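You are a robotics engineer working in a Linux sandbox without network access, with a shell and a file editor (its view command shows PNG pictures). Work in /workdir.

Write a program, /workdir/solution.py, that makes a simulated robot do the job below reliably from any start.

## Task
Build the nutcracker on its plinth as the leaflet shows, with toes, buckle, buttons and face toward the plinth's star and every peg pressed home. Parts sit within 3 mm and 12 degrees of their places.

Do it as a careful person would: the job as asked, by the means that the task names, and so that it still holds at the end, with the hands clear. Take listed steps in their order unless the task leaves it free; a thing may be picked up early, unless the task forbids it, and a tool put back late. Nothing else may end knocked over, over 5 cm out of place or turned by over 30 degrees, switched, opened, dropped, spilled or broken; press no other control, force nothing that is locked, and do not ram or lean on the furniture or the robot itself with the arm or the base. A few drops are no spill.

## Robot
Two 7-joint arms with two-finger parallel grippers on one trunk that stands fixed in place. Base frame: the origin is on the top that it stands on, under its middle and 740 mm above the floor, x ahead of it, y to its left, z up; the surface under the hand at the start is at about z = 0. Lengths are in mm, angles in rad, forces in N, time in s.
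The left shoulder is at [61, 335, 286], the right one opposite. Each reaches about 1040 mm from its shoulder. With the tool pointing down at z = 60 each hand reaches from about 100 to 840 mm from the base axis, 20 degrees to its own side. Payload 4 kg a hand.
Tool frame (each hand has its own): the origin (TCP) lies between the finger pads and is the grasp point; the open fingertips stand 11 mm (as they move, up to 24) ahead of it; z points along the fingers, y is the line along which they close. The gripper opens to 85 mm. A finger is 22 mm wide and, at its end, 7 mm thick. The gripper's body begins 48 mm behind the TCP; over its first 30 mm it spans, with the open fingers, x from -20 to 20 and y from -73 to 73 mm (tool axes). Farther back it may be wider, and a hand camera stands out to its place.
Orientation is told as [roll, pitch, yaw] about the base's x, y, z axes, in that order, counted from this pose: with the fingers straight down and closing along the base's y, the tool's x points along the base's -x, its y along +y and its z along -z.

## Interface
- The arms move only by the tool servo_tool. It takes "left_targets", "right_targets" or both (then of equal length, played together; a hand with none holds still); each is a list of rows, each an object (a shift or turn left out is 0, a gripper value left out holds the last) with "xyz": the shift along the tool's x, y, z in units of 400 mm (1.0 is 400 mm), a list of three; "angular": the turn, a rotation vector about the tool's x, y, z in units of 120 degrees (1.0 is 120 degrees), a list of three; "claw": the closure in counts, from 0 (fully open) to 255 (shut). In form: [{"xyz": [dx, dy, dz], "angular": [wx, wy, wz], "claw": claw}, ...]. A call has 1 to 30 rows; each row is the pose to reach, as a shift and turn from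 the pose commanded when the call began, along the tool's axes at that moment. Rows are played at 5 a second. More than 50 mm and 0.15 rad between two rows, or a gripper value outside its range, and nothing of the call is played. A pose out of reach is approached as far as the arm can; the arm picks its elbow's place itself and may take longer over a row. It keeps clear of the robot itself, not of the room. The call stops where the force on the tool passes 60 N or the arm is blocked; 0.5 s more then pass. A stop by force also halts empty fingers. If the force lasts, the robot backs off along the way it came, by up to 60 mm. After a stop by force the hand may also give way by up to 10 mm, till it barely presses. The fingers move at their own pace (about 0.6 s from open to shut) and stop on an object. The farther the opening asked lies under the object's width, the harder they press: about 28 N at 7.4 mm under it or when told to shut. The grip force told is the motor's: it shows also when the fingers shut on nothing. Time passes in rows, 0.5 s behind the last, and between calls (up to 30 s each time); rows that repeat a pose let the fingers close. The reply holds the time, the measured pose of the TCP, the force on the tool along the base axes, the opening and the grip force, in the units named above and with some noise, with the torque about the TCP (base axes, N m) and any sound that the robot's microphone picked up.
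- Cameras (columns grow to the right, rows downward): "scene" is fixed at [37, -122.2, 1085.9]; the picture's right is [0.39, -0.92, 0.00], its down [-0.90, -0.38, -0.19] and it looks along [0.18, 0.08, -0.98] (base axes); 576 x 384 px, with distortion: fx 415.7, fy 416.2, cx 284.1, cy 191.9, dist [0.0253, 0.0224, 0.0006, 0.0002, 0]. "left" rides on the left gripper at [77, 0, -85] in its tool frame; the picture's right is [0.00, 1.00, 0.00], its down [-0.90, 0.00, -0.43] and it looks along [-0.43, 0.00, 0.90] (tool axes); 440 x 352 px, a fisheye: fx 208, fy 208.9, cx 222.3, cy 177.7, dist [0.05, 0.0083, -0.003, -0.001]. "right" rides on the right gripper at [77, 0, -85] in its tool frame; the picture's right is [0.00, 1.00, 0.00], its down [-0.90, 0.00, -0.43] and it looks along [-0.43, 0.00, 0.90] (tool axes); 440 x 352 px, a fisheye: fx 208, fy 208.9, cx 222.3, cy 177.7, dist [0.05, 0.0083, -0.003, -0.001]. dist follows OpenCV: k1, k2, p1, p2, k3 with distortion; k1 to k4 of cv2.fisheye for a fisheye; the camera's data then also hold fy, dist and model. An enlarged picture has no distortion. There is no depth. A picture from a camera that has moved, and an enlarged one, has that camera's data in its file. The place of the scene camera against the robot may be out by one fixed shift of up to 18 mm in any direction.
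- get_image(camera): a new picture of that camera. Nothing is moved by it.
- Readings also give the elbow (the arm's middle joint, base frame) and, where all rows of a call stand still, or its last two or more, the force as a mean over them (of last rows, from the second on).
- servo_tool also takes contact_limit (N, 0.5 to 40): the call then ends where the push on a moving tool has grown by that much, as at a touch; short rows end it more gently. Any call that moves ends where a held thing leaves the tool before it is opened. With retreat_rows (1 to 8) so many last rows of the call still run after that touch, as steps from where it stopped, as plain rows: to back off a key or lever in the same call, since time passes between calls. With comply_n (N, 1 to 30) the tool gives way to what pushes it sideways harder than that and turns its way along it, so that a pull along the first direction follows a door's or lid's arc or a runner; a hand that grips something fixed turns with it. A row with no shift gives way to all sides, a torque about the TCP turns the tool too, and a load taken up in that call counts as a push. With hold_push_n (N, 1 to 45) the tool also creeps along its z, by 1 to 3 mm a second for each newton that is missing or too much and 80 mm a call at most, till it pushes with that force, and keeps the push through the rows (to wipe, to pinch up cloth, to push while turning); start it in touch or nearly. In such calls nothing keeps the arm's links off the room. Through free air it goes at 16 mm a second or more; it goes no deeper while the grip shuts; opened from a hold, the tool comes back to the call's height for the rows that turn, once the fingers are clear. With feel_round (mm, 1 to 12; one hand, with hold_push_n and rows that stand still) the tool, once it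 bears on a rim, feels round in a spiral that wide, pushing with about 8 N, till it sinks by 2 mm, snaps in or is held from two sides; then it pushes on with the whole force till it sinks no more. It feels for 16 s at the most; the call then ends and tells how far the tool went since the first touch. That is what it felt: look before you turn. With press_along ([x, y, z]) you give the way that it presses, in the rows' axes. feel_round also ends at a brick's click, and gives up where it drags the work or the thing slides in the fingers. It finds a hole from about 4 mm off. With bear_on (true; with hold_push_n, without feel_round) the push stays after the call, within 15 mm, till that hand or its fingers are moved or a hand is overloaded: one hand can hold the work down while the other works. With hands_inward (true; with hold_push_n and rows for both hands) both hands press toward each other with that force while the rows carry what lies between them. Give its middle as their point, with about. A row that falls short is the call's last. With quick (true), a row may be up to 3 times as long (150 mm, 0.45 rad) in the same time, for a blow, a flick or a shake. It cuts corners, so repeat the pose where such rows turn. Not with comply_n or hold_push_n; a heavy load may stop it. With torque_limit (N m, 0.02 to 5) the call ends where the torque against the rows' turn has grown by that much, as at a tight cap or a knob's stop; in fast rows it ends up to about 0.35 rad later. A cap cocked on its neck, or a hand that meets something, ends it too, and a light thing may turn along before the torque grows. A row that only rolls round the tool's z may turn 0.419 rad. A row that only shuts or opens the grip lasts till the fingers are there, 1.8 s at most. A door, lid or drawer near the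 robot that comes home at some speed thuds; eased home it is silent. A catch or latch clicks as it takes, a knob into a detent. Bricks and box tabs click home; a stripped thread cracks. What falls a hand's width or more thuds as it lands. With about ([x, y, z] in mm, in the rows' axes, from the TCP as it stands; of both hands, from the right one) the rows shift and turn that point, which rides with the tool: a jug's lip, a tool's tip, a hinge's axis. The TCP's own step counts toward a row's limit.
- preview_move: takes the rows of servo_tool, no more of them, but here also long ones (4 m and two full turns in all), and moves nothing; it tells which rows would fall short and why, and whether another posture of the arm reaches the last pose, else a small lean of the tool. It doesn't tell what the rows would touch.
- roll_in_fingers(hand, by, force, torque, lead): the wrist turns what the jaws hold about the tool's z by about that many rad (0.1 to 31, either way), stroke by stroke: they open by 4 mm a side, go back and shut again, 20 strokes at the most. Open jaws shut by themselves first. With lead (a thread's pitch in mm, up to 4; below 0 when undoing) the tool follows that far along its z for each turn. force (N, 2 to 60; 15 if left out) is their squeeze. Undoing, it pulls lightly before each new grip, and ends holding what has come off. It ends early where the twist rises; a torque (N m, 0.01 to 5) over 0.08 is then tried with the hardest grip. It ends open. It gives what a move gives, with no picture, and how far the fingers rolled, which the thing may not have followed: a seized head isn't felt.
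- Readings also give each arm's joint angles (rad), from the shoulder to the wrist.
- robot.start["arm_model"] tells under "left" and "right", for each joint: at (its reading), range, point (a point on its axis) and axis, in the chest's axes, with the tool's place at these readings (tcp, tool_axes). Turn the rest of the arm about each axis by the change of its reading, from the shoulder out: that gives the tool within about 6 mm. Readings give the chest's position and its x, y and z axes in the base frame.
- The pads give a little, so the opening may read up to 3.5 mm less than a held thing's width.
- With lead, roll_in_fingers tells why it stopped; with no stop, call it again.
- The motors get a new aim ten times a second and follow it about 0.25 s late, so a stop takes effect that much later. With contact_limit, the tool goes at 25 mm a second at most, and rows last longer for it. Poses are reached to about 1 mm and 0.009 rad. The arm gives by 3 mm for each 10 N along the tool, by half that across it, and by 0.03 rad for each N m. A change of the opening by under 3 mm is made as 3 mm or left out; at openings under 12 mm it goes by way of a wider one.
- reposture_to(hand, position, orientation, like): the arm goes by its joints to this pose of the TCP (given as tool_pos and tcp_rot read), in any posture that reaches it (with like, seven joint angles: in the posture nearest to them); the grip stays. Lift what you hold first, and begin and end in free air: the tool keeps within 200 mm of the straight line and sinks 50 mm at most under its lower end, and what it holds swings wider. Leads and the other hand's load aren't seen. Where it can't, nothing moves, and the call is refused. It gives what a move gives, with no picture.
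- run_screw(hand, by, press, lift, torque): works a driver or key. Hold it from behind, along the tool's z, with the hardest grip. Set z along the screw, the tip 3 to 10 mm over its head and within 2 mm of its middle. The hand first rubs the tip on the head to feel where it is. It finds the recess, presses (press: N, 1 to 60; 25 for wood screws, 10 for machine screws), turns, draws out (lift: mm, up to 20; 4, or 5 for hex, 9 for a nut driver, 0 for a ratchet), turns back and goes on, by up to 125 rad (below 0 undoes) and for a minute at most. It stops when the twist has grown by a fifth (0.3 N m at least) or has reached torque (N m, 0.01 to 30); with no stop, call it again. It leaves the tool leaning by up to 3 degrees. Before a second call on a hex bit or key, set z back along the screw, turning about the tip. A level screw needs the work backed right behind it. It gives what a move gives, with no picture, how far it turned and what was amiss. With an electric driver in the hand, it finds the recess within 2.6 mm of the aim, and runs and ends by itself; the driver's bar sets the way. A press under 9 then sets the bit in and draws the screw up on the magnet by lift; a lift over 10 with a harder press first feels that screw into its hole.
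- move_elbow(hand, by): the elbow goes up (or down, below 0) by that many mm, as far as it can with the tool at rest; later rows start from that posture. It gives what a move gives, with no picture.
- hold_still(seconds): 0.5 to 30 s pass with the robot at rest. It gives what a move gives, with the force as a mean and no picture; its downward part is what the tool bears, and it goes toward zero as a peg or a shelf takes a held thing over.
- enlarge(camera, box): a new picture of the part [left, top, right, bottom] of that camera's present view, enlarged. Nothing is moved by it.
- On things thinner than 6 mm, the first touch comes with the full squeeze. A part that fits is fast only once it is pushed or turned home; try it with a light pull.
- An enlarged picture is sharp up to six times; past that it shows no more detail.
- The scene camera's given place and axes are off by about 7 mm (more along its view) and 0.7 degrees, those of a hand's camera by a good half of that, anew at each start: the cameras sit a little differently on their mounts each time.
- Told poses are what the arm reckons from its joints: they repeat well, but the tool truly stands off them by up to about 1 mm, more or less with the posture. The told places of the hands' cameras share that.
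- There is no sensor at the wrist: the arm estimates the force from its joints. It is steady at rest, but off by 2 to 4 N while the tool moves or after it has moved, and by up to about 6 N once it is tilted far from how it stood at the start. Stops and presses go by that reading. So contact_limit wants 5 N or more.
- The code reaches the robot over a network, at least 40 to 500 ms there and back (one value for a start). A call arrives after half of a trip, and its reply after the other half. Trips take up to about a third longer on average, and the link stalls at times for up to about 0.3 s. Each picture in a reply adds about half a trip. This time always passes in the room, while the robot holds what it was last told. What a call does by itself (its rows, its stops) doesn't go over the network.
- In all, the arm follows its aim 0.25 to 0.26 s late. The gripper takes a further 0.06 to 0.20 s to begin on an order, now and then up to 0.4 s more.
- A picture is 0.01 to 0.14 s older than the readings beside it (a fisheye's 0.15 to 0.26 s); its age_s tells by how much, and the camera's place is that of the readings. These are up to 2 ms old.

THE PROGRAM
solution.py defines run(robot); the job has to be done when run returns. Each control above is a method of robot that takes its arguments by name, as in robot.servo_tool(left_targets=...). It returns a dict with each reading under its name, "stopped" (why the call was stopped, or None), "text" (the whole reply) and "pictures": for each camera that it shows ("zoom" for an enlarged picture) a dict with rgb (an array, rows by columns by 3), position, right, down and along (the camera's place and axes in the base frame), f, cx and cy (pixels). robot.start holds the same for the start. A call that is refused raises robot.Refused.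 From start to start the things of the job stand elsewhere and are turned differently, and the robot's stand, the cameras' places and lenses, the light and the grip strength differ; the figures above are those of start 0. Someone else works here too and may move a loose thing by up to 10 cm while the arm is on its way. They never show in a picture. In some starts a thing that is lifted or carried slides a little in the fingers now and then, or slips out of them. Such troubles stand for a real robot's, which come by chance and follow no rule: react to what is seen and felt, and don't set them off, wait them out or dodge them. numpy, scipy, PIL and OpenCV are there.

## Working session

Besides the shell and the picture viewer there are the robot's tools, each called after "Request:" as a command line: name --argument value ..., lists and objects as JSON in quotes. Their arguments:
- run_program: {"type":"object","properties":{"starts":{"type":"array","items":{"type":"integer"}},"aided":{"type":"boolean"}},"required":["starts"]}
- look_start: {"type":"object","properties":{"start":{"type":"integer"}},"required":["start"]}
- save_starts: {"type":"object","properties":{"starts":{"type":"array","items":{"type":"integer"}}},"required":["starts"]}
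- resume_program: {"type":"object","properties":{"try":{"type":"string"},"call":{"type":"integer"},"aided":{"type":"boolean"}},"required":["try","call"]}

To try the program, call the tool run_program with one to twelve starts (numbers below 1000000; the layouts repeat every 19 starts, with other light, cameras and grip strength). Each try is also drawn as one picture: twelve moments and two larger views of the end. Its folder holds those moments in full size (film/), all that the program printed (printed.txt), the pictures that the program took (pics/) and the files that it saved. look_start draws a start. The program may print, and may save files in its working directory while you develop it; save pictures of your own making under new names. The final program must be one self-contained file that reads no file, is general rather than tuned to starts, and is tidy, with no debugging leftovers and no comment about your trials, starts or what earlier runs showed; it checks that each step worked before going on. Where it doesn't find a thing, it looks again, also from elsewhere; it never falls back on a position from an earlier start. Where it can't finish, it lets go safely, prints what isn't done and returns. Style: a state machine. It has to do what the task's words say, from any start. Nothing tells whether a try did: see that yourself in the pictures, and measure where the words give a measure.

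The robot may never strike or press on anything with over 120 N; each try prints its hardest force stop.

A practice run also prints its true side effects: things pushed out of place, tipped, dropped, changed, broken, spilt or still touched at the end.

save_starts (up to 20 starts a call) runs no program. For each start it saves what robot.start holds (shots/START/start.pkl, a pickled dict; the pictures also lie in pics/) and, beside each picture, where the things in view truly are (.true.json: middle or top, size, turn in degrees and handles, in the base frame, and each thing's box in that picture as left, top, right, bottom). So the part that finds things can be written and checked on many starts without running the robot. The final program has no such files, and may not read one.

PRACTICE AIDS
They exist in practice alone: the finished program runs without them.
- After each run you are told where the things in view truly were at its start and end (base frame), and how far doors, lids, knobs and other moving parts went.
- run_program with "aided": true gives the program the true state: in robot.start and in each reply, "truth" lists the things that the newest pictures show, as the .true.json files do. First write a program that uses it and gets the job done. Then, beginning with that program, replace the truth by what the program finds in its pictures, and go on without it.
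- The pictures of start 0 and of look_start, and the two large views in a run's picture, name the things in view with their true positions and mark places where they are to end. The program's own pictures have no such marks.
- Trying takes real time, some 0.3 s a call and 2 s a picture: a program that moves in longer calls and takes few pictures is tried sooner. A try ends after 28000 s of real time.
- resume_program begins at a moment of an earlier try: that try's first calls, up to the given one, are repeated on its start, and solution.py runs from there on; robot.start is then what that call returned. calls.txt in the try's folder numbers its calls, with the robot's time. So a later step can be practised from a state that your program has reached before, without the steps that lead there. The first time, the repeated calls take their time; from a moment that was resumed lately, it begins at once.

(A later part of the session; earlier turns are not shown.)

```bash
cd /workdir/dev; cat p2_view.py p2b_fit.py p2c_search.py
```

```text
def tones_of(rgb):
    red, green, blue = np.moveaxis(np.log(rgb + np.float32(20)), -1, 0)
    return np.stack([red - blue, green - (red + blue) / 2, (red + green + blue) / 3], -1)


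def paint_chances(tones):
    """For each tone, how likely it is of each paint."""
    flat = np.ascontiguousarray(tones.reshape(-1, 3).T, np.float32)
    chances = np.zeros((len(PAINTS), flat.shape[1]), np.float32)
    for paint, weight, mean, factor in TONES:
        lower = np.zeros((3, 3), np.float32)
        lower[np.tril_indices(3)] = factor
        square = np.sum((np.linalg.inv(lower) @ (flat - np.float32(mean)[:, None])) ** 2, 0)
        chances[PAINT[paint]] += weight / np.prod(np.diag(lower)) * (1 + square / 9) ** -6
    chances /= chances.sum(0) + 0.05
    chances[PAINT["hole"]] = 1 / (1 + np.exp((flat[2] - 3.95) / 0.12))
    chances[PAINT["paper"]] = chances[PAINT["white"]]
    return np.ascontiguousarray(chances.T).reshape(tones.shape[:-1] + (-1,))


def colour_cast(tones, usual):
    """The shift that makes these tones those of bare table or wood."""
    plain, cast = np.array([[-0.11, 0.02, 5.05], [0.42, 0.04, 5.15]]), np.array(usual, float)
    for width in (0.1, 0.07, 0.05, 0.035, 0.035):
        off = tones[:, None] - plain - cast
        belief = np.exp(-0.5 * np.sum((off / (width * np.array([[1, 0.5, 9], [1.5, 0.5, 9]]))) ** 2, -1))
        belief /= belief.sum(1, keepdims=True) + 0.1
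        cast += (np.einsum("nk,nkd->d", belief, off) + 60 * (usual - cast)) / (belief.sum() + 60)
    return cast


def pixel_grid(size, step):
    return np.stack(np.meshgrid(*(np.arange(0, n - step + 1, step) + (step - 1) / 2 for n in size)), -1)


def sample(image, pixels):
    flat = pixels.reshape(len(pixels), -1, 2).astype(np.float32)
    got = cv2.remap(image, flat[..., 0], flat[..., 1], cv2.INTER_LINEAR, borderMode=cv2.BORDER_REPLICATE)
    return got.reshape(pixels.shape[:-1] + image.shape[2:])


# ---------------------------------------------------------------- pictures

class View:
    """A pinhole picture, the pose of the camera that took it, and the robot's parts that hide things in it."""

    def __init__(self, picture, pose, hiders):
        self.rgb, self.pose, self.hiders = picture["rgb"], pose, hiders
        self.f, self.middle = picture["f"], np.array([picture["cx"], picture["cy"]])
        self.size = np.array(self.rgb.shape[1::-1])
        self.smooth = cv2.GaussianBlur(self.rgb.astype(np.float32), (0, 0), 0.8)
        self.chances = None

    def bare_tones(self, scene):
        """Tones from where table or wood should show."""
        pixels = pixel_grid(self.size, 10)
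        paint = self.cast(scene + self.hiders, pixels.reshape(-1, 2))[1]
        return tones_of(sample(self.smooth, pixels)).reshape(-1, 3)[paint <= PAINT["wood"]]

    def develop(self, scene, usual):
        """Takes the colour cast out and tells the paints apart, at half size."""
        halved = sample(self.smooth, pixel_grid(self.size, 2))
        self.chances = paint_chances(tones_of(halved) - colour_cast(self.bare_tones(scene), usual))
        return self

    def chance_at(self, pixels, paints):
        column, row = np.moveaxis(np.clip((pixels + 0.5) // 2, 0, self.size // 2 - 1).astype(int), -1, 0)
        return self.chances[row, column, paints]

    def evidence(self, scene):
        """At half size: the log odds of each paint against what the scene puts there, and the scene's depth."""
        pixels, small = pixel_grid(self.size, 4), self.chances.shape[1::-1]
        depth, paint = (cv2.resize(a.reshape(pixels.shape[:2]).astype(np.float32), small, interpolation=cv2.INTER_NEAREST)
                        for a in self.cast(scene + self.hiders, pixels.reshape(-1, 2))[:2])
        expected, around = np.zeros(paint.shape, np.float32), np.ones((3, 3), np.uint8)
        for k in np.unique(paint).astype(int):
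            chance = self.chances[..., k] if k < PAINT["hand"] else np.maximum(self.chances[..., PAINT["white"]], 0.3)
            expected = np.maximum(expected, chance * cv2.dilate(np.uint8(paint == k), around))
        depth = np.minimum(depth, cv2.erode(np.where(paint == PAINT["hand"], depth, np.inf), around, iterations=2))
        return np.log((self.chances + 0.05) / (expected[..., None] + 0.05)), depth

    @property
    def eye(self):
        return self.pose[:3, 3]

    def project(self, points):
        local = (points - self.eye) @ self.pose[:3, :3]
        return local[..., :2] * (self.f / np.maximum(local[..., 2:], 1.0)) + self.middle

    def rays(self, pixels):
        flat = (pixels - self.middle) / self.f
        return unit(np.concatenate([flat, np.ones_like(flat[..., :1])], -1)) @ self.pose[:3, :3].T

    def inside(self, pixels, margin=0):
        return np.all((pixels >= margin) & (pixels <= self.size - 1 - margin), -1)

    def cast(self, bodies, pixels):
        """Distance, paint, normal and body number of what is seen at these pixels."""
        rays, count = self.rays(pixels), len(pixels)
        depth, paint = np.full(count, np.inf), np.full(count, NOTHING)
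        normal, owner = np.zeros((count, 3)), np.full(count, -1)
        for number, body in enumerate(bodies):
            to, rot = body.centre - self.eye, body.pose[:3, :3]
            near = np.nonzero(to @ to - (rays @ to) ** 2 < body.shape.radius ** 2)[0]
            if len(near):
                d, p, n = body.shape.cast((self.eye - body.pose[:3, 3]) @ rot, rays[near] @ rot)
                first = d < depth[near]
                near = near[first]
                depth[near], paint[near], normal[near], owner[near] = d[first], p[first], n[first] @ rot.T, number
        return depth, paint, normal, owner


class Body:
    """A shape at a pose."""

    def __init__(self, shape, pose):
        self.shape, self.pose = shape, pose

    @property
    def centre(self):
        return carry(self.pose, self.shape.centre)


def visible_edges(view, body, others, step=1.2):
    """Points on the edges of a body that show in a view, in the body's frame, with
    their normals in the picture, the paints on both sides and the length each stands for."""
    shape = body.shape
    eye = carry(inverse(body.pose), view.eye)
    facing = np.einsum("ekd,ed->ek", shape.edge_normals, eye - shape.edges[:, 0]) > 0
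    edges = shape.edges[(facing[:, 0] != facing[:, 1]) | (facing[:, 0] & shape.sharp)]
    scale = view.f / np.linalg.norm(body.centre - view.eye)
    ends = view.project(carry(body.pose, edges.reshape(-1, 3))).reshape(-1, 2, 2)
    length = np.linalg.norm(ends[:, 1] - ends[:, 0], axis=1)
    step = max(step * scale, 3.0)
    run = np.concatenate([[0], np.cumsum(length)])
    marks = np.arange(step / 2, run[-1], step)
    which = np.searchsorted(run, marks) - 1
    share = ((marks - run[which]) / length[which])[:, None]
    points = edges[which, 0] * (1 - share) + edges[which, 1] * share
    normals = unit(ends[which, 1] - ends[which, 0])[:, ::-1] * [1, -1]
    world = carry(body.pose, points)
    pixels, far = view.project(world), np.linalg.norm(world - view.eye, axis=1)
    keep = view.inside(pixels, 4) & (view.cast([body], pixels)[0] > far - 0.25)
    points, normals, pixels, far = points[keep], normals[keep], pixels[keep], far[keep]
    aside = normals * max(0.3 * scale, 0.8)
    bodies = [body] + others + view.hiders
    (d0, p0, n0, o0), (d1, p1, n1, o1) = view.cast(bodies, pixels - aside), view.cast(bodies, pixels + aside)
    hidden = ((o0 > 0) & (d0 < far - 2.5)) | ((o1 > 0) & (d1 < far - 2.5))
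    for side in (-1, 1):
        hidden |= view.cast(view.hiders, pixels + side * normals * 1.5 * scale)[0] < far + 3
    with np.errstate(invalid="ignore"):
        differs = (p0 != p1) | (np.sum(n0 * n1, 1) < 0.6) | (np.abs(d0 - d1) > 6)
    keep = ~hidden & differs & ((o0 == 0) | (o1 == 0))
    return points[keep], normals[keep], np.stack([p0, p1], 1)[keep], step / scale


def find_edges(view, pixels, normals, paints, reach):
    """Along each edge point's normal, the three offsets that look most like its edge, and how much."""
    steps = np.arange(-reach - 2, reach + 3.0)
    line = pixels[:, None] + normals[:, None] * steps[:, None]
    along = (normals[:, ::-1] * [1, -1])[:, None]
    before, middle, after = (sample(view.smooth, line + along * k) for k in (-1.5, 0, 1.5))
    colour = (before + middle + after) / 3
    across = np.linalg.norm(colour[:, 2:] - colour[:, :-2], axis=2) / 2
    lengthwise = np.linalg.norm(after - before, axis=2)[:, 1:-1] / 3
    level = np.linalg.norm(colour[:, 1:-1], axis=2) + 40
    trust = across ** 2 / (across ** 2 + (0.025 * level) ** 2) * (across > 1.5 * lengthwise)
    known = paints < PAINT["hand"]
    change = 0
    for side, sign in enumerate((-1, 1)):
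        here, there = (view.chance_at(line[:, 1:-1] + way * 3.5 * normals[:, None],
                                      np.minimum(paints[:, side, None], PAINT["hand"])) for way in (sign, -sign))
        change = change + (here - there) * (known[:, side] / np.maximum(known.sum(1), 1))[:, None]
    trust *= np.clip(0.25 + 1.3 * change, 0.02, 1)
    left, mid, right = across[:, :-2], across[:, 1:-1], across[:, 2:]
    weight = ((mid > left) & (mid >= right)) * trust[:, 1:-1]
    offset = steps[2:-2] + np.clip(0.5 * (left - right) / np.minimum(left - 2 * mid + right, -1e-9), -0.5, 0.5)
    best = np.argsort(-weight, 1)[:, :3]
    return np.take_along_axis(offset, best, 1), np.take_along_axis(weight, best, 1)


def fit(views, bodies, slack, fixed=(), reaches=(4, 2, 1, 0.6), view_slack=(0.3, 0.08), mount_slack=None):
    """Moves the bodies till their edges lie on those in the views.

    slack gives for each body how far it may be off (six values, mm and degrees, base axes). Each
    camera may be off by view_slack, and all of them together, as on their mount, by mount_slack.
    Returns, for each body, the share of its edges found and its covariance, then the mount's twist."""
    in_radians = np.array([1, 1, 1] + [np.pi / 180] * 3)
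    spread = np.concatenate([np.array(s) * in_radians for s in slack] + [np.repeat(view_slack, 3) * in_radians]
                            * len(views) + [np.repeat(mount_slack or (1e-4, 1e-4), 3) * in_radians])
    total, mount = np.zeros(len(spread)), slice(-6, None)
    for reach in reaches:
        batches = []
        for (v, view), (b, body) in itertools.product(enumerate(views), enumerate(bodies)):
            others = [o for o in bodies if o is not body] + list(fixed)
            points, normals, paints, length = visible_edges(view, body, others, max(1.0, body.shape.radius / 45))
            if len(points):
                scale = view.f / np.linalg.norm(body.centre - view.eye)
                pixels = view.project(carry(body.pose, points))
                offsets, weights = find_edges(view, pixels, normals, paints, int(np.ceil(reach * scale)) + 1)
                batches.append((v, b, points, normals, np.sum(pixels * normals, 1)[:, None] + offsets, weights, scale))
        for sharpness in (0.7, 0.5, 0.35, 0.35):
            hessian, pull = np.diag(spread ** -2.0), -total / spread ** 2
            found = np.zeros((len(bodies), len(views), 2))
            for v, b, points, normals, goals, weights, scale in batches:
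                view, body = views[v], bodies[b]
                world = carry(body.pose, points)
                local = (world - view.eye) @ view.pose[:3, :3]
                flat = local[:, :2] / local[:, 2:]
                misses = goals - np.sum((flat * view.f + view.middle) * normals, 1)[:, None]
                width = max(reach * sharpness * scale, 0.7)
                belief = weights * np.exp(-0.5 * (misses / width) ** 2)
                weight = belief.sum(1) / (belief.sum(1) + 0.15) * np.minimum(weights.max(1) * 1.5, 1)
                miss = np.sum(belief * misses, 1) / (belief.sum(1) + 1e-12)
                slope = np.c_[normals, -np.sum(normals * flat, 1)] * (view.f / local[:, 2:])
                outward = slope @ view.pose[:3, :3].T
                of_camera = -np.c_[slope, np.cross(local, slope)]
                jacobian = np.c_[outward, np.cross(world - body.centre, outward), of_camera, of_camera]
                index = np.r_[6 * b:6 * b + 6, 6 * (len(bodies) + v):6 * (len(bodies) + v) + 6, -6:0]
                weighted = jacobian.T * (weight / (2.0 * width) ** 2)
                hessian[np.ix_(index, index)] += weighted @ jacobian
                pull[index] += weighted @ miss
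                found[b, v] = np.minimum(belief.max(1) * 2.5, 1).sum(), len(points)
            change = np.linalg.solve(hessian, pull)
            total += change
            twists = change.reshape(-1, 6)
            for body, twist in zip(bodies, twists):
                body.pose = nudged(body.pose, twist, body.centre)
            for view, twist in zip(views, twists[len(bodies):-1] + twists[-1]):
                view.pose = view.pose @ pose_of(twist[:3], turn(twist[3:]))
    return found, np.linalg.inv(hessian), total[mount]


# ---------------------------------------------------------------- searching for poses

class Witness:
    """Views that vouch for poses of a shape by its paints, given the rest of the scene."""

    def __init__(self, views, scene):
        self.views, self.evidence = views, [view.evidence(scene) for view in views]

    def weigh(self, shape, poses, count):
        """For each pose: the log odds summed over the area that shows, and that area (square mm)."""
        points, normals, paints, patch = shape.skin(count)
        points, normals = np.float32(points.T), np.float32(normals.T)
        total, shown = np.zeros(len(poses)), np.zeros(len(poses))
        centres = carry(poses, shape.centre)
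        for view, (odds, depth) in zip(self.views, self.evidence):
            far = np.linalg.norm(centres - view.eye, axis=1)
            near = np.nonzero(view.inside(view.project(centres), -view.f * shape.radius / far.min()))[0]
            if not len(near):
                continue
            seen = np.float32(inverse(view.pose) @ poses[near])
            local = seen[:, :3, :3] @ points + seen[:, :3, 3:]
            x, y, z = local[:, 0], local[:, 1], np.maximum(local[:, 2], 20)
            length = np.sqrt(x * x + y * y + z * z)
            column = np.floor((x / z * view.f + view.middle[0] + 0.5) / 2).astype(np.int32)
            row = np.floor((y / z * view.f + view.middle[1] + 0.5) / 2).astype(np.int32)
            inside = (column >= 0) & (column < depth.shape[1]) & (row >= 0) & (row < depth.shape[0])
            index = (row * depth.shape[1] + column) * inside
            facing = np.maximum(-np.sum((seen[:, :3, :3] @ normals) * local, 1), 0) / length
            area = facing * (inside & (length < depth.ravel()[index] + 3)) * (np.median(far[near]) / length) ** 2
            total[near] += patch * np.sum(area * odds.ravel()[index * odds.shape[2] + paints], 1)
            shown[near] += patch * area.sum(1)
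        return total, shown

    def standing_out(self, points, paints):
        """Whether one of these paints shows at each point in all views that see it, and in some."""
        least = np.full(len(points), np.inf)
        for view, (odds, depth) in zip(self.views, self.evidence):
            pixels = view.project(points)
            column, row = np.clip((pixels + 0.5) // 2, 0, view.size // 2 - 1).astype(int).T
            sees = view.inside(pixels) & (np.linalg.norm(points - view.eye, axis=1) < depth[row, column] + 3)
            best = cv2.dilate(cv2.blur(odds[..., paints].max(-1), (3, 3)), np.ones((5, 5), np.uint8))
            least[sees] = np.minimum(least, best[row, column])[sees]
        return np.isfinite(least) & (least > 0.7)

    def search(self, shape, seeds, spread, keep=12, settle=None, rounds=9):
        """Climbs from the best of the seeds by random steps of about the spread (six values, mm and
        degrees, base axes). Returns the poses reached and their scores, best first."""
        random = np.random.default_rng(len(seeds))
        scores = np.concatenate([self.weigh(shape, batch, 60)[0]
                                 for batch in np.array_split(seeds, len(seeds) // 4000 + 1)])
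        poses = seeds[distinct(shape, seeds, scores, keep, max(spread[:3]) * 1.5)]
        for number in range(rounds):
            steps = random.normal(size=(len(poses), 30, 6)) * spread * 0.78 ** number
            steps *= random.random(steps.shape) < 0.6
            steps[..., 3:] = np.radians(steps[..., 3:])
            steps[:, 0] = 0
            tried = nudged(poses[:, None], steps, carry(poses, shape.centre)[:, None]).reshape(-1, 4, 4)
            tried = settle(shape, tried) if settle else tried
            scores = self.weigh(shape, tried, 200 if number < rounds - 3 else 700)[0].reshape(len(poses), -1)
            poses, scores = tried.reshape(-1, 30, 4, 4)[np.arange(len(poses)), scores.argmax(1)], scores.max(1)
            order = np.argsort(-scores)[:max(3, len(poses) * 3 // 4) if number > 1 else None]
            poses, scores = poses[order], scores[order]
        return poses, scores


Trial = collections.namedtuple("Trial", "body score share quality")


def judge(witness, scene, shape, pose, slack=(4, 4, 4, 8, 8, 8)):
    """Fits a shape by its edges from a rough pose, and weighs edges and paints together."""
    body = Body(shape, pose)
    hits, count = fit([copy.copy(view) for view in witness.views], [body], [slack], scene,
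                      view_slack=(0.5, 0.1))[0][0].sum(0)
    (odds,), (area,) = witness.weigh(shape, body.pose[None], 700)
    return Trial(body, odds + 14 * (hits - 0.3 * count), hits / (count + 10), odds / (area + 30))


def distinct(shape, poses, scores, count, apart):
    """The numbers of the best poses that differ from each other."""
    order = np.argsort(-scores)[:3000]
    marks = carry(poses[order], shape.centre + np.vstack([np.eye(3), -np.eye(3)]) * min(shape.radius, 60) / 2)
    chosen, free = [], np.ones(len(order), bool)
    while free.any() and len(chosen) < count:
        chosen.append(free.argmax())
        free &= np.linalg.norm(marks - marks[chosen[-1]], axis=2).max(1) > apart
    return order[chosen]


@functools.lru_cache(None)
def resting_turns(shape):
    """Rotations in which a shape can lie or stand on a level top, all yaws included."""
    hull = ConvexHull(shape.corners)
    middle = shape.skin(200)[0].mean(0)
    downs = hull.equations[:, :3]
    heights = -(downs @ middle + hull.equations[:, 3])
    feet = middle + downs * heights[:, None]
    steady = (feet @ downs.T + hull.equations[:, 3]).max(1) < 0.05
    chosen = []
    for down in downs[steady][np.argsort(heights[steady])]:
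        if all(degrees_between(down, other) > 35 for other in chosen):
            chosen.append(down)
    lying = np.swapaxes(frame_along(-np.array(chosen)), 1, 2)
    return (turn_about("z", np.arange(0, 360, 20))[:, None] @ lying).reshape(-1, 3, 3)


def poses_at(shape, centres, turns):
    """The shape with its centre at each of the places, in each of the rotations."""
    return pose_of(centres[:, None] - turns @ shape.centre, turns).reshape(-1, 4, 4)
```

```bash
cd /workdir/dev; cat p3_robot.py p4_arm.py
```

```text
# ---------------------------------------------------------------- the robot's geometry

FINGERS_DOWN = np.diag([-1.0, 1.0, -1.0])
CAMERA_MOUNT = pose_of([77, 0, -85], turn_about("y", -25.5) @ turn_about("z", 90))
FAR = 60.0      # gaps wider than this are not told apart


def fingertip(width):
    """How far the fingertips stand ahead of the TCP at this opening."""
    return np.sqrt(57.5 ** 2 - (width / 2 - 5.5) ** 2) - 33


@functools.lru_cache(None)
def hand_balls(width):
    """Balls (x, y, z, radius) in the tool's frame that fill the hand, with room to spare behind the pads."""
    pad, tip = width / 2, fingertip(width)
    knuckle = np.array([0, np.interp(width, (0, 40, 85), (54, 59, 63)), np.interp(width, (0, 85), (-62, -86)), 14])
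    joint = np.array([0, pad + 22, tip - 51, 14])
    side = [(x, pad + 3.5, tip - z, 3.5) for x in (-7.5, 0, 7.5) for z in (3.5, 10, 17, 25, 34)]
    side += [(x, pad + y, tip - 0.5, 0.6) for x in (-10.5, 10.5) for y in (0.6, 6.5)]
    side += [(x, pad + 6.5, tip - z, 6.5) for x in (-4, 4) for z in (13, 24, 35)]
    side += [joint, (joint + knuckle) / 2, knuckle, (0, 16, -68, 24), (0, 24, -86, 24)]
    side += [(x, pad + 7, tip - 49, 10) for x in (-8, 8)] + [(x, pad / 2 + 10, tip / 2 - 64, 12) for x in (-10, 10)]
    side += [(62, 28, -152, 28)]
    middle = [(0, 0, -122, 47), (0, 0, -160, 46), (0, 0, -205, 47), (0, 0, -255, 50), (0, 0, -308, 55),
              (81, 0, -98, 25), (54, 0, -110, 16), (-41, 0, -97, 27)]
    return np.concatenate([side, np.multiply(side, (1, -1, 1, 1)), middle])


def balls_for(widths, shape=None, grips=None):
    """For each opening the hand's balls, and behind them those of a shape held at each grip."""
    balls = np.array([hand_balls(round(width)) for width in np.clip(widths, 0, 85)])
    if shape is None:
        return balls
    skin = carry(grips, shape.skin(40)[0])
    return np.concatenate([balls, np.concatenate([skin, np.full(skin.shape[:-1] + (1,), 3.0)], -1)], 1)


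@functools.lru_cache(None)
def hand_shape(width):
    pad, tip = width / 2, fingertip(width)
    solids = [loft("hand", (-100, 39), (-310, 42), sides=12), block("hand", (-20, 20), (-43, 43), (-102, -47)),
              block("hand", (36, 101), (-16, 16), (-124, -87)), block("hand", (-54, -27), (-16, 16), (-119, -81)),
              block("hand", (38, 81), (-50, 50), (-166, -137))]
    for side in (-1, 1):
        solids += [block("hand", (-11, 11), side * np.array([pad, pad + 7]), (tip - 38, tip)),
                   block("hand", (-9, 9), side * np.array([pad + 7, pad + 13]), (tip - 44, tip - 6)),
                   Solid([(x * wide, side * y, z) for x in (-1, 1) for wide, y, z in (
                       (14, pad, tip - 38), (14, pad + 31, tip - 44), (20, 70, -62), (20, 68, -91), (20, 8, -85))],
                       "hand")]
    return Shape(solids)


@functools.lru_cache(None)
def limb_shape(length):
    return Shape([loft("hand", (-45, 50), (length + 45, 50), sides=12)], [barrel(50, (-45, length + 45))])


def frame_along(way):
    """Some rotation whose z axis points that way."""
    way = unit(way)
    across = unit(np.cross(way, [0.31, 0.95, 0.02]))
    return np.stack([across, np.cross(way, across), way], -1)


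def clearance(bodies, centres, radii):
    """The least gap between the bodies and each set of balls (sets by balls by 3)."""
    flat = centres.reshape(-1, 3)
    sizes = np.broadcast_to(radii, centres.shape[:-1]).ravel()
    gaps, squares = np.full(len(flat), FAR), np.sum(flat ** 2, 1)
    for body in bodies:
        middle = body.centre
        near = np.nonzero(squares - 2 * flat @ middle + middle @ middle < (body.shape.radius + FAR + sizes) ** 2)[0]
        if not len(near):
            continue
        local, gap = body.pose[:3, :3].T @ (flat[near] - body.pose[:3, 3]).T, np.inf
        for centre, half, rounding in body.shape.bulks:
            x, y, z = np.abs(local - centre[:, None]) - (half - (rounding, rounding, 0))[:, None]
            side = np.sqrt(np.maximum(x, 0) ** 2 + np.maximum(y, 0) ** 2) + np.minimum(np.maximum(x, y), 0) - rounding
            gap = np.minimum(gap, np.sqrt(np.maximum(side, 0) ** 2 + np.maximum(z, 0) ** 2)
                             + np.minimum(np.maximum(side, z), 0))
        gaps[near] = np.minimum(gaps[near], gap - sizes[near])
    return gaps.reshape(centres.shape[:-1]).min(-1)


def gaps_at(bodies, tools, balls):
    """The least gap between the bodies and balls that ride on the tool, at each of its poses."""
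    return clearance(bodies, carry(tools, balls[..., :3]), balls[..., 3])


def tightness(gaps):
    """What it costs to work in so little room."""
    return np.where(gaps > 1.5, (np.maximum(7 - gaps, 0) / 4) ** 2, np.inf)


def backed(tools, by):
    """Tool poses drawn back along the fingers."""
    return shifted(tools, -tools[..., :3, 2] * np.asarray(by)[..., None])


class Chain:
    """The seven joints of one arm: rolls and bends by turns."""

    def __init__(self, model, chest):
        self.reference = np.array(model["at"])
        self.low, self.high = np.transpose(model["range"])
        self.points, self.axes = np.add(model["point"], chest), unit(model["axis"])
        self.tool = pose_of(np.add(model["tcp"], chest), turn(rotvec_of(np.transpose(model["tool_axes"]))))
        self.stretched, points, axes = self.forward(np.zeros(7))
        self.signs = np.round(axes[:, 1] + axes[:, 2])
        self.shoulder = np.append(points[0, :2], points[1, 2])
        self.lengths = np.diff([points[1, 2], points[3, 2], points[5, 2], self.stretched[2, 3]])

    def forward(self, joints):
        """The tool's pose, and a point on each joint's axis and its direction."""
        rot, shift, points, axes = np.eye(3), np.zeros(joints.shape[:-1] + (3,)), [], []
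        for point, axis, angle in zip(self.points, self.axes, np.moveaxis(joints - self.reference, -1, 0)):
            points.append(rot @ point + shift)
            axes.append(rot @ axis + 0 * shift)
            cross, angle = np.cross(np.eye(3), axis), angle[..., None, None]
            rot = rot @ (np.eye(3) + np.sin(angle) * cross + (1 - np.cos(angle)) * (cross @ cross))
            shift = points[-1] - rot @ point
        return pose_of(shift, rot) @ self.tool, np.stack(points, -2), np.stack(axes, -2)

    def refine(self, poses, joints, rounds=6):
        """Postures near these that reach the poses, and whether they do."""
        for _ in range(rounds):
            tool, points, axes = self.forward(joints)
            miss = np.concatenate([(poses[..., :3, 3] - tool[..., :3, 3]) / 300,
                                   rotvec_of(poses[..., :3, :3] @ np.swapaxes(tool[..., :3, :3], -1, -2))], -1)
            slopes = np.concatenate([np.cross(axes, tool[..., None, :3, 3] - points) / 300, axes], -1)
            normal = np.swapaxes(slopes, -1, -2) @ slopes + 1e-3 * np.eye(6)
            step = (slopes @ np.linalg.solve(normal, miss[..., None]))[..., 0]
            joints = joints + step / np.maximum(1, 2 * np.abs(step).max(-1, keepdims=True))
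        return joints, (np.linalg.norm(miss, axis=-1) < 4e-3) & (self.leeway(joints).min(-1) > 0.05)

    def leeway(self, joints):
        return np.minimum(joints - self.low, self.high - joints)

    def sketch(self, poses, swivels):
        """Rough postures for each pose: for each swivel of the elbow, the wrist bent either way."""
        upper, fore, hand = self.lengths
        poses = poses[:, None]
        span = poses[..., :3, 3] - hand * poses[..., :3, 2] - self.shoulder
        far, way = np.linalg.norm(span, axis=-1, keepdims=True), unit(span)
        out = np.clip((far ** 2 + upper ** 2 - fore ** 2) / (2 * far * upper), -1, 1)
        aside = unit(np.cross(UP, way))
        swivels = np.radians(swivels)[:, None]
        arm = way * out + (np.cross(way, aside) * np.cos(swivels) + aside * np.sin(swivels)) * np.sqrt(1 - out ** 2)
        forearm = unit(span - upper * arm)
        facing = np.where(np.sum(arm[..., :2] * forearm[..., :2], -1) * arm[..., 2]
                          >= np.sum(arm[..., :2] ** 2, -1) * forearm[..., 2], 1, -1)
        angles = [np.arctan2(facing * arm[..., 1], facing * arm[..., 0]), facing * np.arccos(arm[..., 2])]
        rot = turn_about("z", np.degrees(angles[0])) @ turn_about("y", np.degrees(angles[1]))
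        local = np.einsum("...ij,...i->...j", rot, forearm)
        angles += [np.arctan2(local[..., 1], local[..., 0]), np.arccos(np.clip(local[..., 2], -1, 1))]
        rot = rot @ turn_about("z", np.degrees(angles[2])) @ turn_about("y", np.degrees(angles[3]))
        rest = np.swapaxes(rot, -1, -2) @ poses[..., :3, :3] @ self.stretched[:3, :3].T
        return self.signs * np.concatenate([np.stack(angles + [
            np.arctan2(bend * rest[..., 1, 2], bend * rest[..., 0, 2]), bend * np.arccos(np.clip(rest[..., 2, 2], -1, 1)),
            np.arctan2(bend * rest[..., 2, 1], -bend * rest[..., 2, 0])], -1) for bend in (1, -1)], 1)

    def strain(self, joints):
        """How awkward postures are: near a joint's end, or with a straight wrist or elbow."""
        return (np.sum(np.maximum(0.45 - self.leeway(joints), 0) ** 2, -1) * 12
                + np.sum(np.maximum(0.6 - np.abs(joints[..., [3, 5]]), 0) ** 2, -1) * 14)

    def limb_gaps(self, bodies, joints):
        """The least gap of the upper arm and forearm to the bodies and to the arm's own hand."""
        tool, points, _ = self.forward(joints)
        shoulder, elbow, wrist = (points[:, None, k] for k in (1, 3, 5))
        balls = np.concatenate([shoulder + (elbow - shoulder) * np.linspace(0.4, 1, 5)[:, None],
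                                elbow + (wrist - elbow) * np.linspace(0.2, 0.8, 4)[:, None]], 1)
        hand = hand_balls(85)[hand_balls(85)[:, 3] > 13]
        away, way = carry(tool, hand[:, :3]) - shoulder, unit(elbow - shoulder)
        away -= way * np.clip(np.sum(away * way, -1, keepdims=True), 0, self.lengths[0])
        return np.minimum(clearance(bodies, balls, 58), (np.linalg.norm(away, axis=-1) - hand[:, 3] - 55).min(1))


# ---------------------------------------------------------------- moving an arm

LEAFLET_HEIGHT = 275.0  # a hand on its way stays over the leaflet till that is found,
STAFF_HEIGHT = 205.0    # over the staff till that is found,
LOOSE_HEIGHT = 75.0     # always over anything that may lie about,
WAY_GAP = 14.0          # and so far from all that is known


class Setback(Exception):
    """A step did not work out."""


class Refusal(Setback):
    """The robot would not do a call."""


class FigureLost(Setback):
    """The plinth has to be found again."""


class Link:
    """The robot's controls and its newest readings."""

    def __init__(self, robot):
        self.robot, self.readings, self.snaps = robot, dict(robot.start), 0

    def call(self, control, **arguments):
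        try:
            reply = getattr(self.robot, control)(**arguments)
        except self.robot.Refused as refusal:
            raise Refusal(f"{control} was refused: {refusal}") from refusal
        self.readings.update(reply)
        self.snaps += any(sound in str(reply.get("heard")) for sound in ("snap", "click"))
        return reply


class Arm:
    """One arm with its hand, its camera and what it holds."""

    def __init__(self, link, hand):
        start = link.robot.start
        self.link, self.hand, self.other = link, hand, None
        self.chain = Chain(start["arm_model"][hand], start["chest position"])
        self.lens, self.mount = start["pictures"][hand], CAMERA_MOUNT
        self.aim, self.settled, self.way_back = self.pose, True, []
        self.load, self.grip, self.held_width = None, None, 0.0
        self.floor, self.parked, self.random = LEAFLET_HEIGHT, None, np.random.default_rng(1)
        self.refused = np.full((1, 7), np.inf)

    @property
    def pose(self):
        rot = Rotation.from_euler("xyz", self.link.readings[self.hand + "_tcp_rot"]).as_matrix()
        return pose_of(self.link.readings[self.hand + "_tool_pos"], rot @ FINGERS_DOWN)

    @property
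    def joints(self):
        return np.array(self.link.readings[self.hand + "_joint angles"])

    @property
    def width(self):
        return float(np.clip(self.link.readings[self.hand + "_grip_width"], 0, 85))

    @property
    def force(self):
        return np.array(self.link.readings[self.hand + "_force"])

    def bodies(self, joints=None):
        """The hand, the upper arm and the forearm, in the present posture or another."""
        tool, points, _ = self.chain.forward(self.joints if joints is None else joints)
        return [Body(hand_shape(round(self.width)), self.pose if joints is None else tool)] + [
            Body(limb_shape(round(length)), pose_of(points[k], frame_along(points[k + 2] - points[k])))
            for k, length in zip((1, 3), self.chain.lengths)]

    def held(self):
        return [Body(self.load, self.pose @ self.grip)] if self.load else []

    def balls(self):
        """Balls in the tool's frame that fill the hand and its load."""
        return balls_for([self.width], self.load, self.grip[None] if self.load else None)[0]

    def way_gaps(self, obstacles, tools, balls):
        """The room that the hand has at these poses on a way through the air."""
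        lowest = (carry(tools, balls[..., :3])[..., 2] - balls[..., 3]).min(-1)
        return np.minimum(gaps_at(obstacles, tools, balls), lowest - self.floor + WAY_GAP)

    def limb_gaps(self, obstacles, joints):
        """The room that the limbs have in these postures; there is none in those that were refused."""
        unlike = np.abs(joints[:, None] - self.refused)[..., :6].max(2).min(1)
        return np.minimum(self.chain.limb_gaps(obstacles, joints), unlike * 100)

    def posture_gaps(self, obstacles, joints):
        return np.minimum(self.way_gaps(obstacles, self.chain.forward(joints)[0], self.balls()),
                          self.limb_gaps(obstacles, joints))

    def climb(self, obstacles, tools, balls):
        """The poses raised till they are in free air, and the least gap of the hand on the way up."""
        tools, least, low = tools.copy(), np.full(len(tools), FAR), np.arange(len(tools))
        for _ in range(24):
            low = low[self.way_gaps(obstacles, tools[low], balls[low]) < WAY_GAP + 5]
            if not len(low):
                break
            least[low] = np.minimum(least[low], gaps_at(obstacles, tools[low], balls[low, :len(hand_balls(0))]))
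            tools[low, 2, 3] += 15
        least[low] = 0
        return tools, least

    def postures(self, obstacles, inner, *outers):
        """For straight ways from inner poses to outer ones: the best postures at all of these, and their cost."""
        first, fine = self.chain.refine(inner[:, None], self.chain.sketch(inner, (0, 25, -25, 50, -50)), 4)
        joints = np.repeat(first[:, :, None], 1 + len(outers), 2)
        costs = np.where(fine, np.array([0, 0.3, 0.3, 1, 1] * 2) + 0.03 * np.abs(first - self.joints).sum(-1), np.inf)
        worst = np.zeros(costs.shape)
        for number, poses in enumerate((inner, *outers)):
            which, kind = np.nonzero(np.isfinite(costs + worst))
            if len(which):
                there, fine = self.chain.refine(poses[which], first[which, kind], 6 if number else 1)
                joints[which, kind, number], gaps = there, self.limb_gaps(obstacles, there)
                cost = (np.maximum(40 - gaps, 0) / 40 + self.chain.strain(there)
                        + np.maximum(np.abs(there - first[which, kind]).max(1) - 0.6, 0) * 4)
                worst[which, kind] = np.maximum(worst[which, kind], np.where(fine & (gaps > WAY_GAP), cost, np.inf))
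        return joints[np.arange(len(inner)), (costs + worst).argmin(1)], (costs + worst).min(1)

    def route(self, obstacles, goal):
        """Postures that lead from the present one to the goal, the hand kept low and clear."""
        start, gaps = self.joints, functools.partial(self.posture_gaps, obstacles)
        blends = start + (goal - start) * np.linspace(0, 1, 5)[:, None]
        raised = shifted(self.chain.forward(blends)[0], UP * np.reshape((40, 100, 180, 300), (-1, 1, 1)))
        raised, fine = self.chain.refine(raised, np.broadcast_to(blends, (4, 5, 7)), 8)
        upright = blends * (1, 0, 1, 0, 1, 1, 1) + (0, 0, 0, 1.2, 0, 0, 0)
        others = np.concatenate([raised[fine], upright])
        others = np.concatenate([others] + [others + self.random.normal(0, s, others.shape) for s in (0.2, 0.4, 0.6)])
        others = others[(self.chain.leeway(others).min(1) > 0.1) & (gaps(others) > WAY_GAP)]
        nodes = np.concatenate([[start, goal], others])
        needed = min(WAY_GAP, gaps(nodes[:2]).min() - 2)
        costs = np.linalg.norm((nodes[:, None] - nodes) * (1, 1.5, 1, 1.5, 0.5, 0.7, 0.3), axis=2) + 0.1
        checked = set()
        for _ in range(400):
            lengths, before = dijkstra(costs, indices=0, return_predecessors=True)
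            if np.isinf(lengths[1]):
                break
            path = [1]
            while path[0]:
                path.insert(0, before[path[0]])
            for a, b in zip(path, path[1:]):
                if (a, b) not in checked:
                    checked.add((a, b))
                    count = int(np.abs(nodes[b] - nodes[a]) @ (25, 30, 20, 25, 15, 15, 6)) + 3
                    if gaps(np.linspace(nodes[a], nodes[b], count)).min() < needed:
                        costs[a, b] = costs[b, a] = np.inf
                        break
            else:
                return nodes[path]
        raise Setback("no clear way")

    def hop(self, start, goal, pose=None):
        """Goes by the joints from one posture to another, by halves if that is far, sags or is refused."""
        tools = self.chain.forward(np.linspace(start, goal, 7))[0]
        pose, heights, span = tools[-1] if pose is None else pose, tools[:, 2, 3], np.abs(goal - start).max()
        if span < 1.0 and heights.min() > min(heights[0], heights[-1]) - 25:
            try:
                reply = self.link.call(
                    "reposture_to", hand=self.hand, position=pose[:3, 3].tolist(), like=goal.tolist(),
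                    orientation=Rotation.from_matrix(pose[:3, :3] @ FINGERS_DOWN).as_euler("xyz").tolist())
            except Refusal:
                if span < 0.4:
                    self.refused = np.vstack([self.refused, goal])
                    raise
            else:
                self.aim, self.settled = pose, False
                if reply["stopped"] or gap_between(self.pose, pose)[0] > 5:
                    self.aim = self.pose
                    raise Setback(f"the way was blocked: {reply['stopped']}")
                return
        self.hop(start, (start + goal) / 2)
        self.hop((start + goal) / 2, goal, pose)

    def travel(self, nodes, pose):
        """Goes through the air along a route that ends at this pose."""
        stops = np.concatenate([nodes[:1]] + [np.linspace(a, b, int(np.abs(b - a).max()) + 2)[1:]
                                              for a, b in zip(nodes, nodes[1:])])
        for number in range(1, len(stops)):
            self.hop(stops[number - 1], stops[number], pose if number == len(stops) - 1 else None)
            if self.emptied():
                raise Setback("it slipped out of the fingers")

    def emptied(self):
        """Whether the fingers have shut on the place of their load."""
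        return bool(self.load) and self.width < self.held_width - 5

    def slide(self, goal, step=25.0, rest=0, claw=None, **limits):
        """Moves the tool straight to a pose. Tells whether nothing stopped it."""
        start, self.settled = self.aim, False
        twist = np.r_[goal[:3, 3] - start[:3, 3], rotvec_of(goal[:3, :3] @ start[:3, :3].T)]
        far = np.linalg.norm(twist[:3])
        count = int(max(far / step, np.linalg.norm(twist[3:]) / 0.1)) + 1
        poses = nudged(start, twist * np.minimum(np.arange(1, count + rest + 1) / count, 1)[:, None], start[:3, 3])
        for batch in np.array_split(poses, -(-len(poses) // 30)):
            rows = [dict(xyz=(row[:3, 3] / 400).tolist(), angular=(rotvec_of(row[:3, :3]) / np.radians(120)).tolist(),
                         **({} if claw is None else {"claw": claw})) for row in inverse(self.aim) @ batch]
            reply = self.link.call("servo_tool", **{self.hand + "_targets": rows}, **limits)
            self.aim = batch[-1]
            if reply["stopped"]:
                share = np.clip((self.pose[:3, 3] - start[:3, 3]) @ twist[:3] / (far ** 2 + 1e-9), 0, 1)
                self.aim = nudged(start, twist * share, start[:3, 3])
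                return False
        return True

    def go(self, goal, step=25.0, **limits):
        """Moves the tool straight to a pose through free air."""
        went = self.slide(goal, step, **limits)
        far, angle = gap_between(self.pose, goal)
        if not went or far > 3 or angle > 2:
            self.aim = self.aim if not went else self.pose
            raise Setback("the hand fell short" if went else "the hand met something")

    def enter(self, goal, step=5.0):
        """Moves gently among things, and remembers the way back."""
        self.way_back.append(self.aim)
        self.go(goal, step, contact_limit=9)

    def withdraw(self):
        while self.way_back:
            self.slide(self.way_back.pop(), 12)

    def relax(self):
        """Stops pushing, without moving."""
        self.slide(self.pose, rest=1)

    def open_to(self, width):
        claw = np.interp(width, (0, 12, 39, 62, 85), (255, 208, 140, 74, 0))
        self.slide(self.aim, rest=3, claw=int(round(claw)))

    def photograph(self, point, radius):
        """An enlarged picture of what lies within a radius of a point."""
        if not self.settled:
            self.link.call("hold_still", seconds=0.5)
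            self.settled = True
        local = carry(inverse(self.pose @ self.mount), point)
        off_axis = np.arctan2(np.hypot(*local[:2]), local[2])
        bent = off_axis * np.polyval([*self.lens["dist"][::-1], 1], off_axis ** 2)
        middle = (self.lens["cx"], self.lens["cy"]) + unit(local[:2]) * bent * self.lens["f"]
        size = np.array(self.lens["rgb"].shape[1::-1])
        half = int(np.clip(self.lens["f"] * np.arctan(radius / np.linalg.norm(local)), size[0] / 12, size[1] / 2 - 1))
        middle = np.clip(np.round(middle), half, size - half).astype(int)
        reply = self.link.call("enlarge", camera=self.hand, box=[*(middle - half).tolist(), *(middle + half).tolist()])
        return View(reply["pictures"]["zoom"], self.pose @ self.mount, self.bodies() + self.other.bodies())

    def vantage(self, obstacles, hiders, target, ways, distance, costs):
        """The best pose and posture to look at a target from one of these ways."""
        line = target + ways[:, None] * np.linspace(25, distance, 24)[:, None]
        costs = costs + np.maximum(12 - clearance(hiders, line, 0), 0) * 0.5
        cameras = pose_of(target + ways * distance, frame_along(-ways))[:, None] @ pose_of(
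            rot=turn_about("z", np.arange(0, 360, 30)))
        tools, costs = (cameras @ inverse(self.mount)).reshape(-1, 4, 4), np.repeat(costs, 12)
        free = np.nonzero(self.way_gaps(obstacles, tools, self.balls()) > WAY_GAP + 10)[0]
        free = free[np.argsort(costs[free])[:300]]
        tools = tools[free]
        if len(free):
            joints, strain = self.postures(obstacles, tools)
            costs = costs[free] + strain + 0.15 * np.abs(joints[:, 0] - self.joints).sum(1)
            if np.isfinite(costs).any():
                return tools[costs.argmin()], joints[costs.argmin(), 0]
        raise Setback("no place to look from")


def ways_up(azimuths, elevations):
    """Unit vectors for all pairs of these angles (degrees), with the angles of each."""
    azimuth, elevation = (a.ravel() for a in np.meshgrid(azimuths, elevations))
    return (turn_about("z", azimuth) @ turn_about("y", -elevation))[..., 0], azimuth, elevation
```

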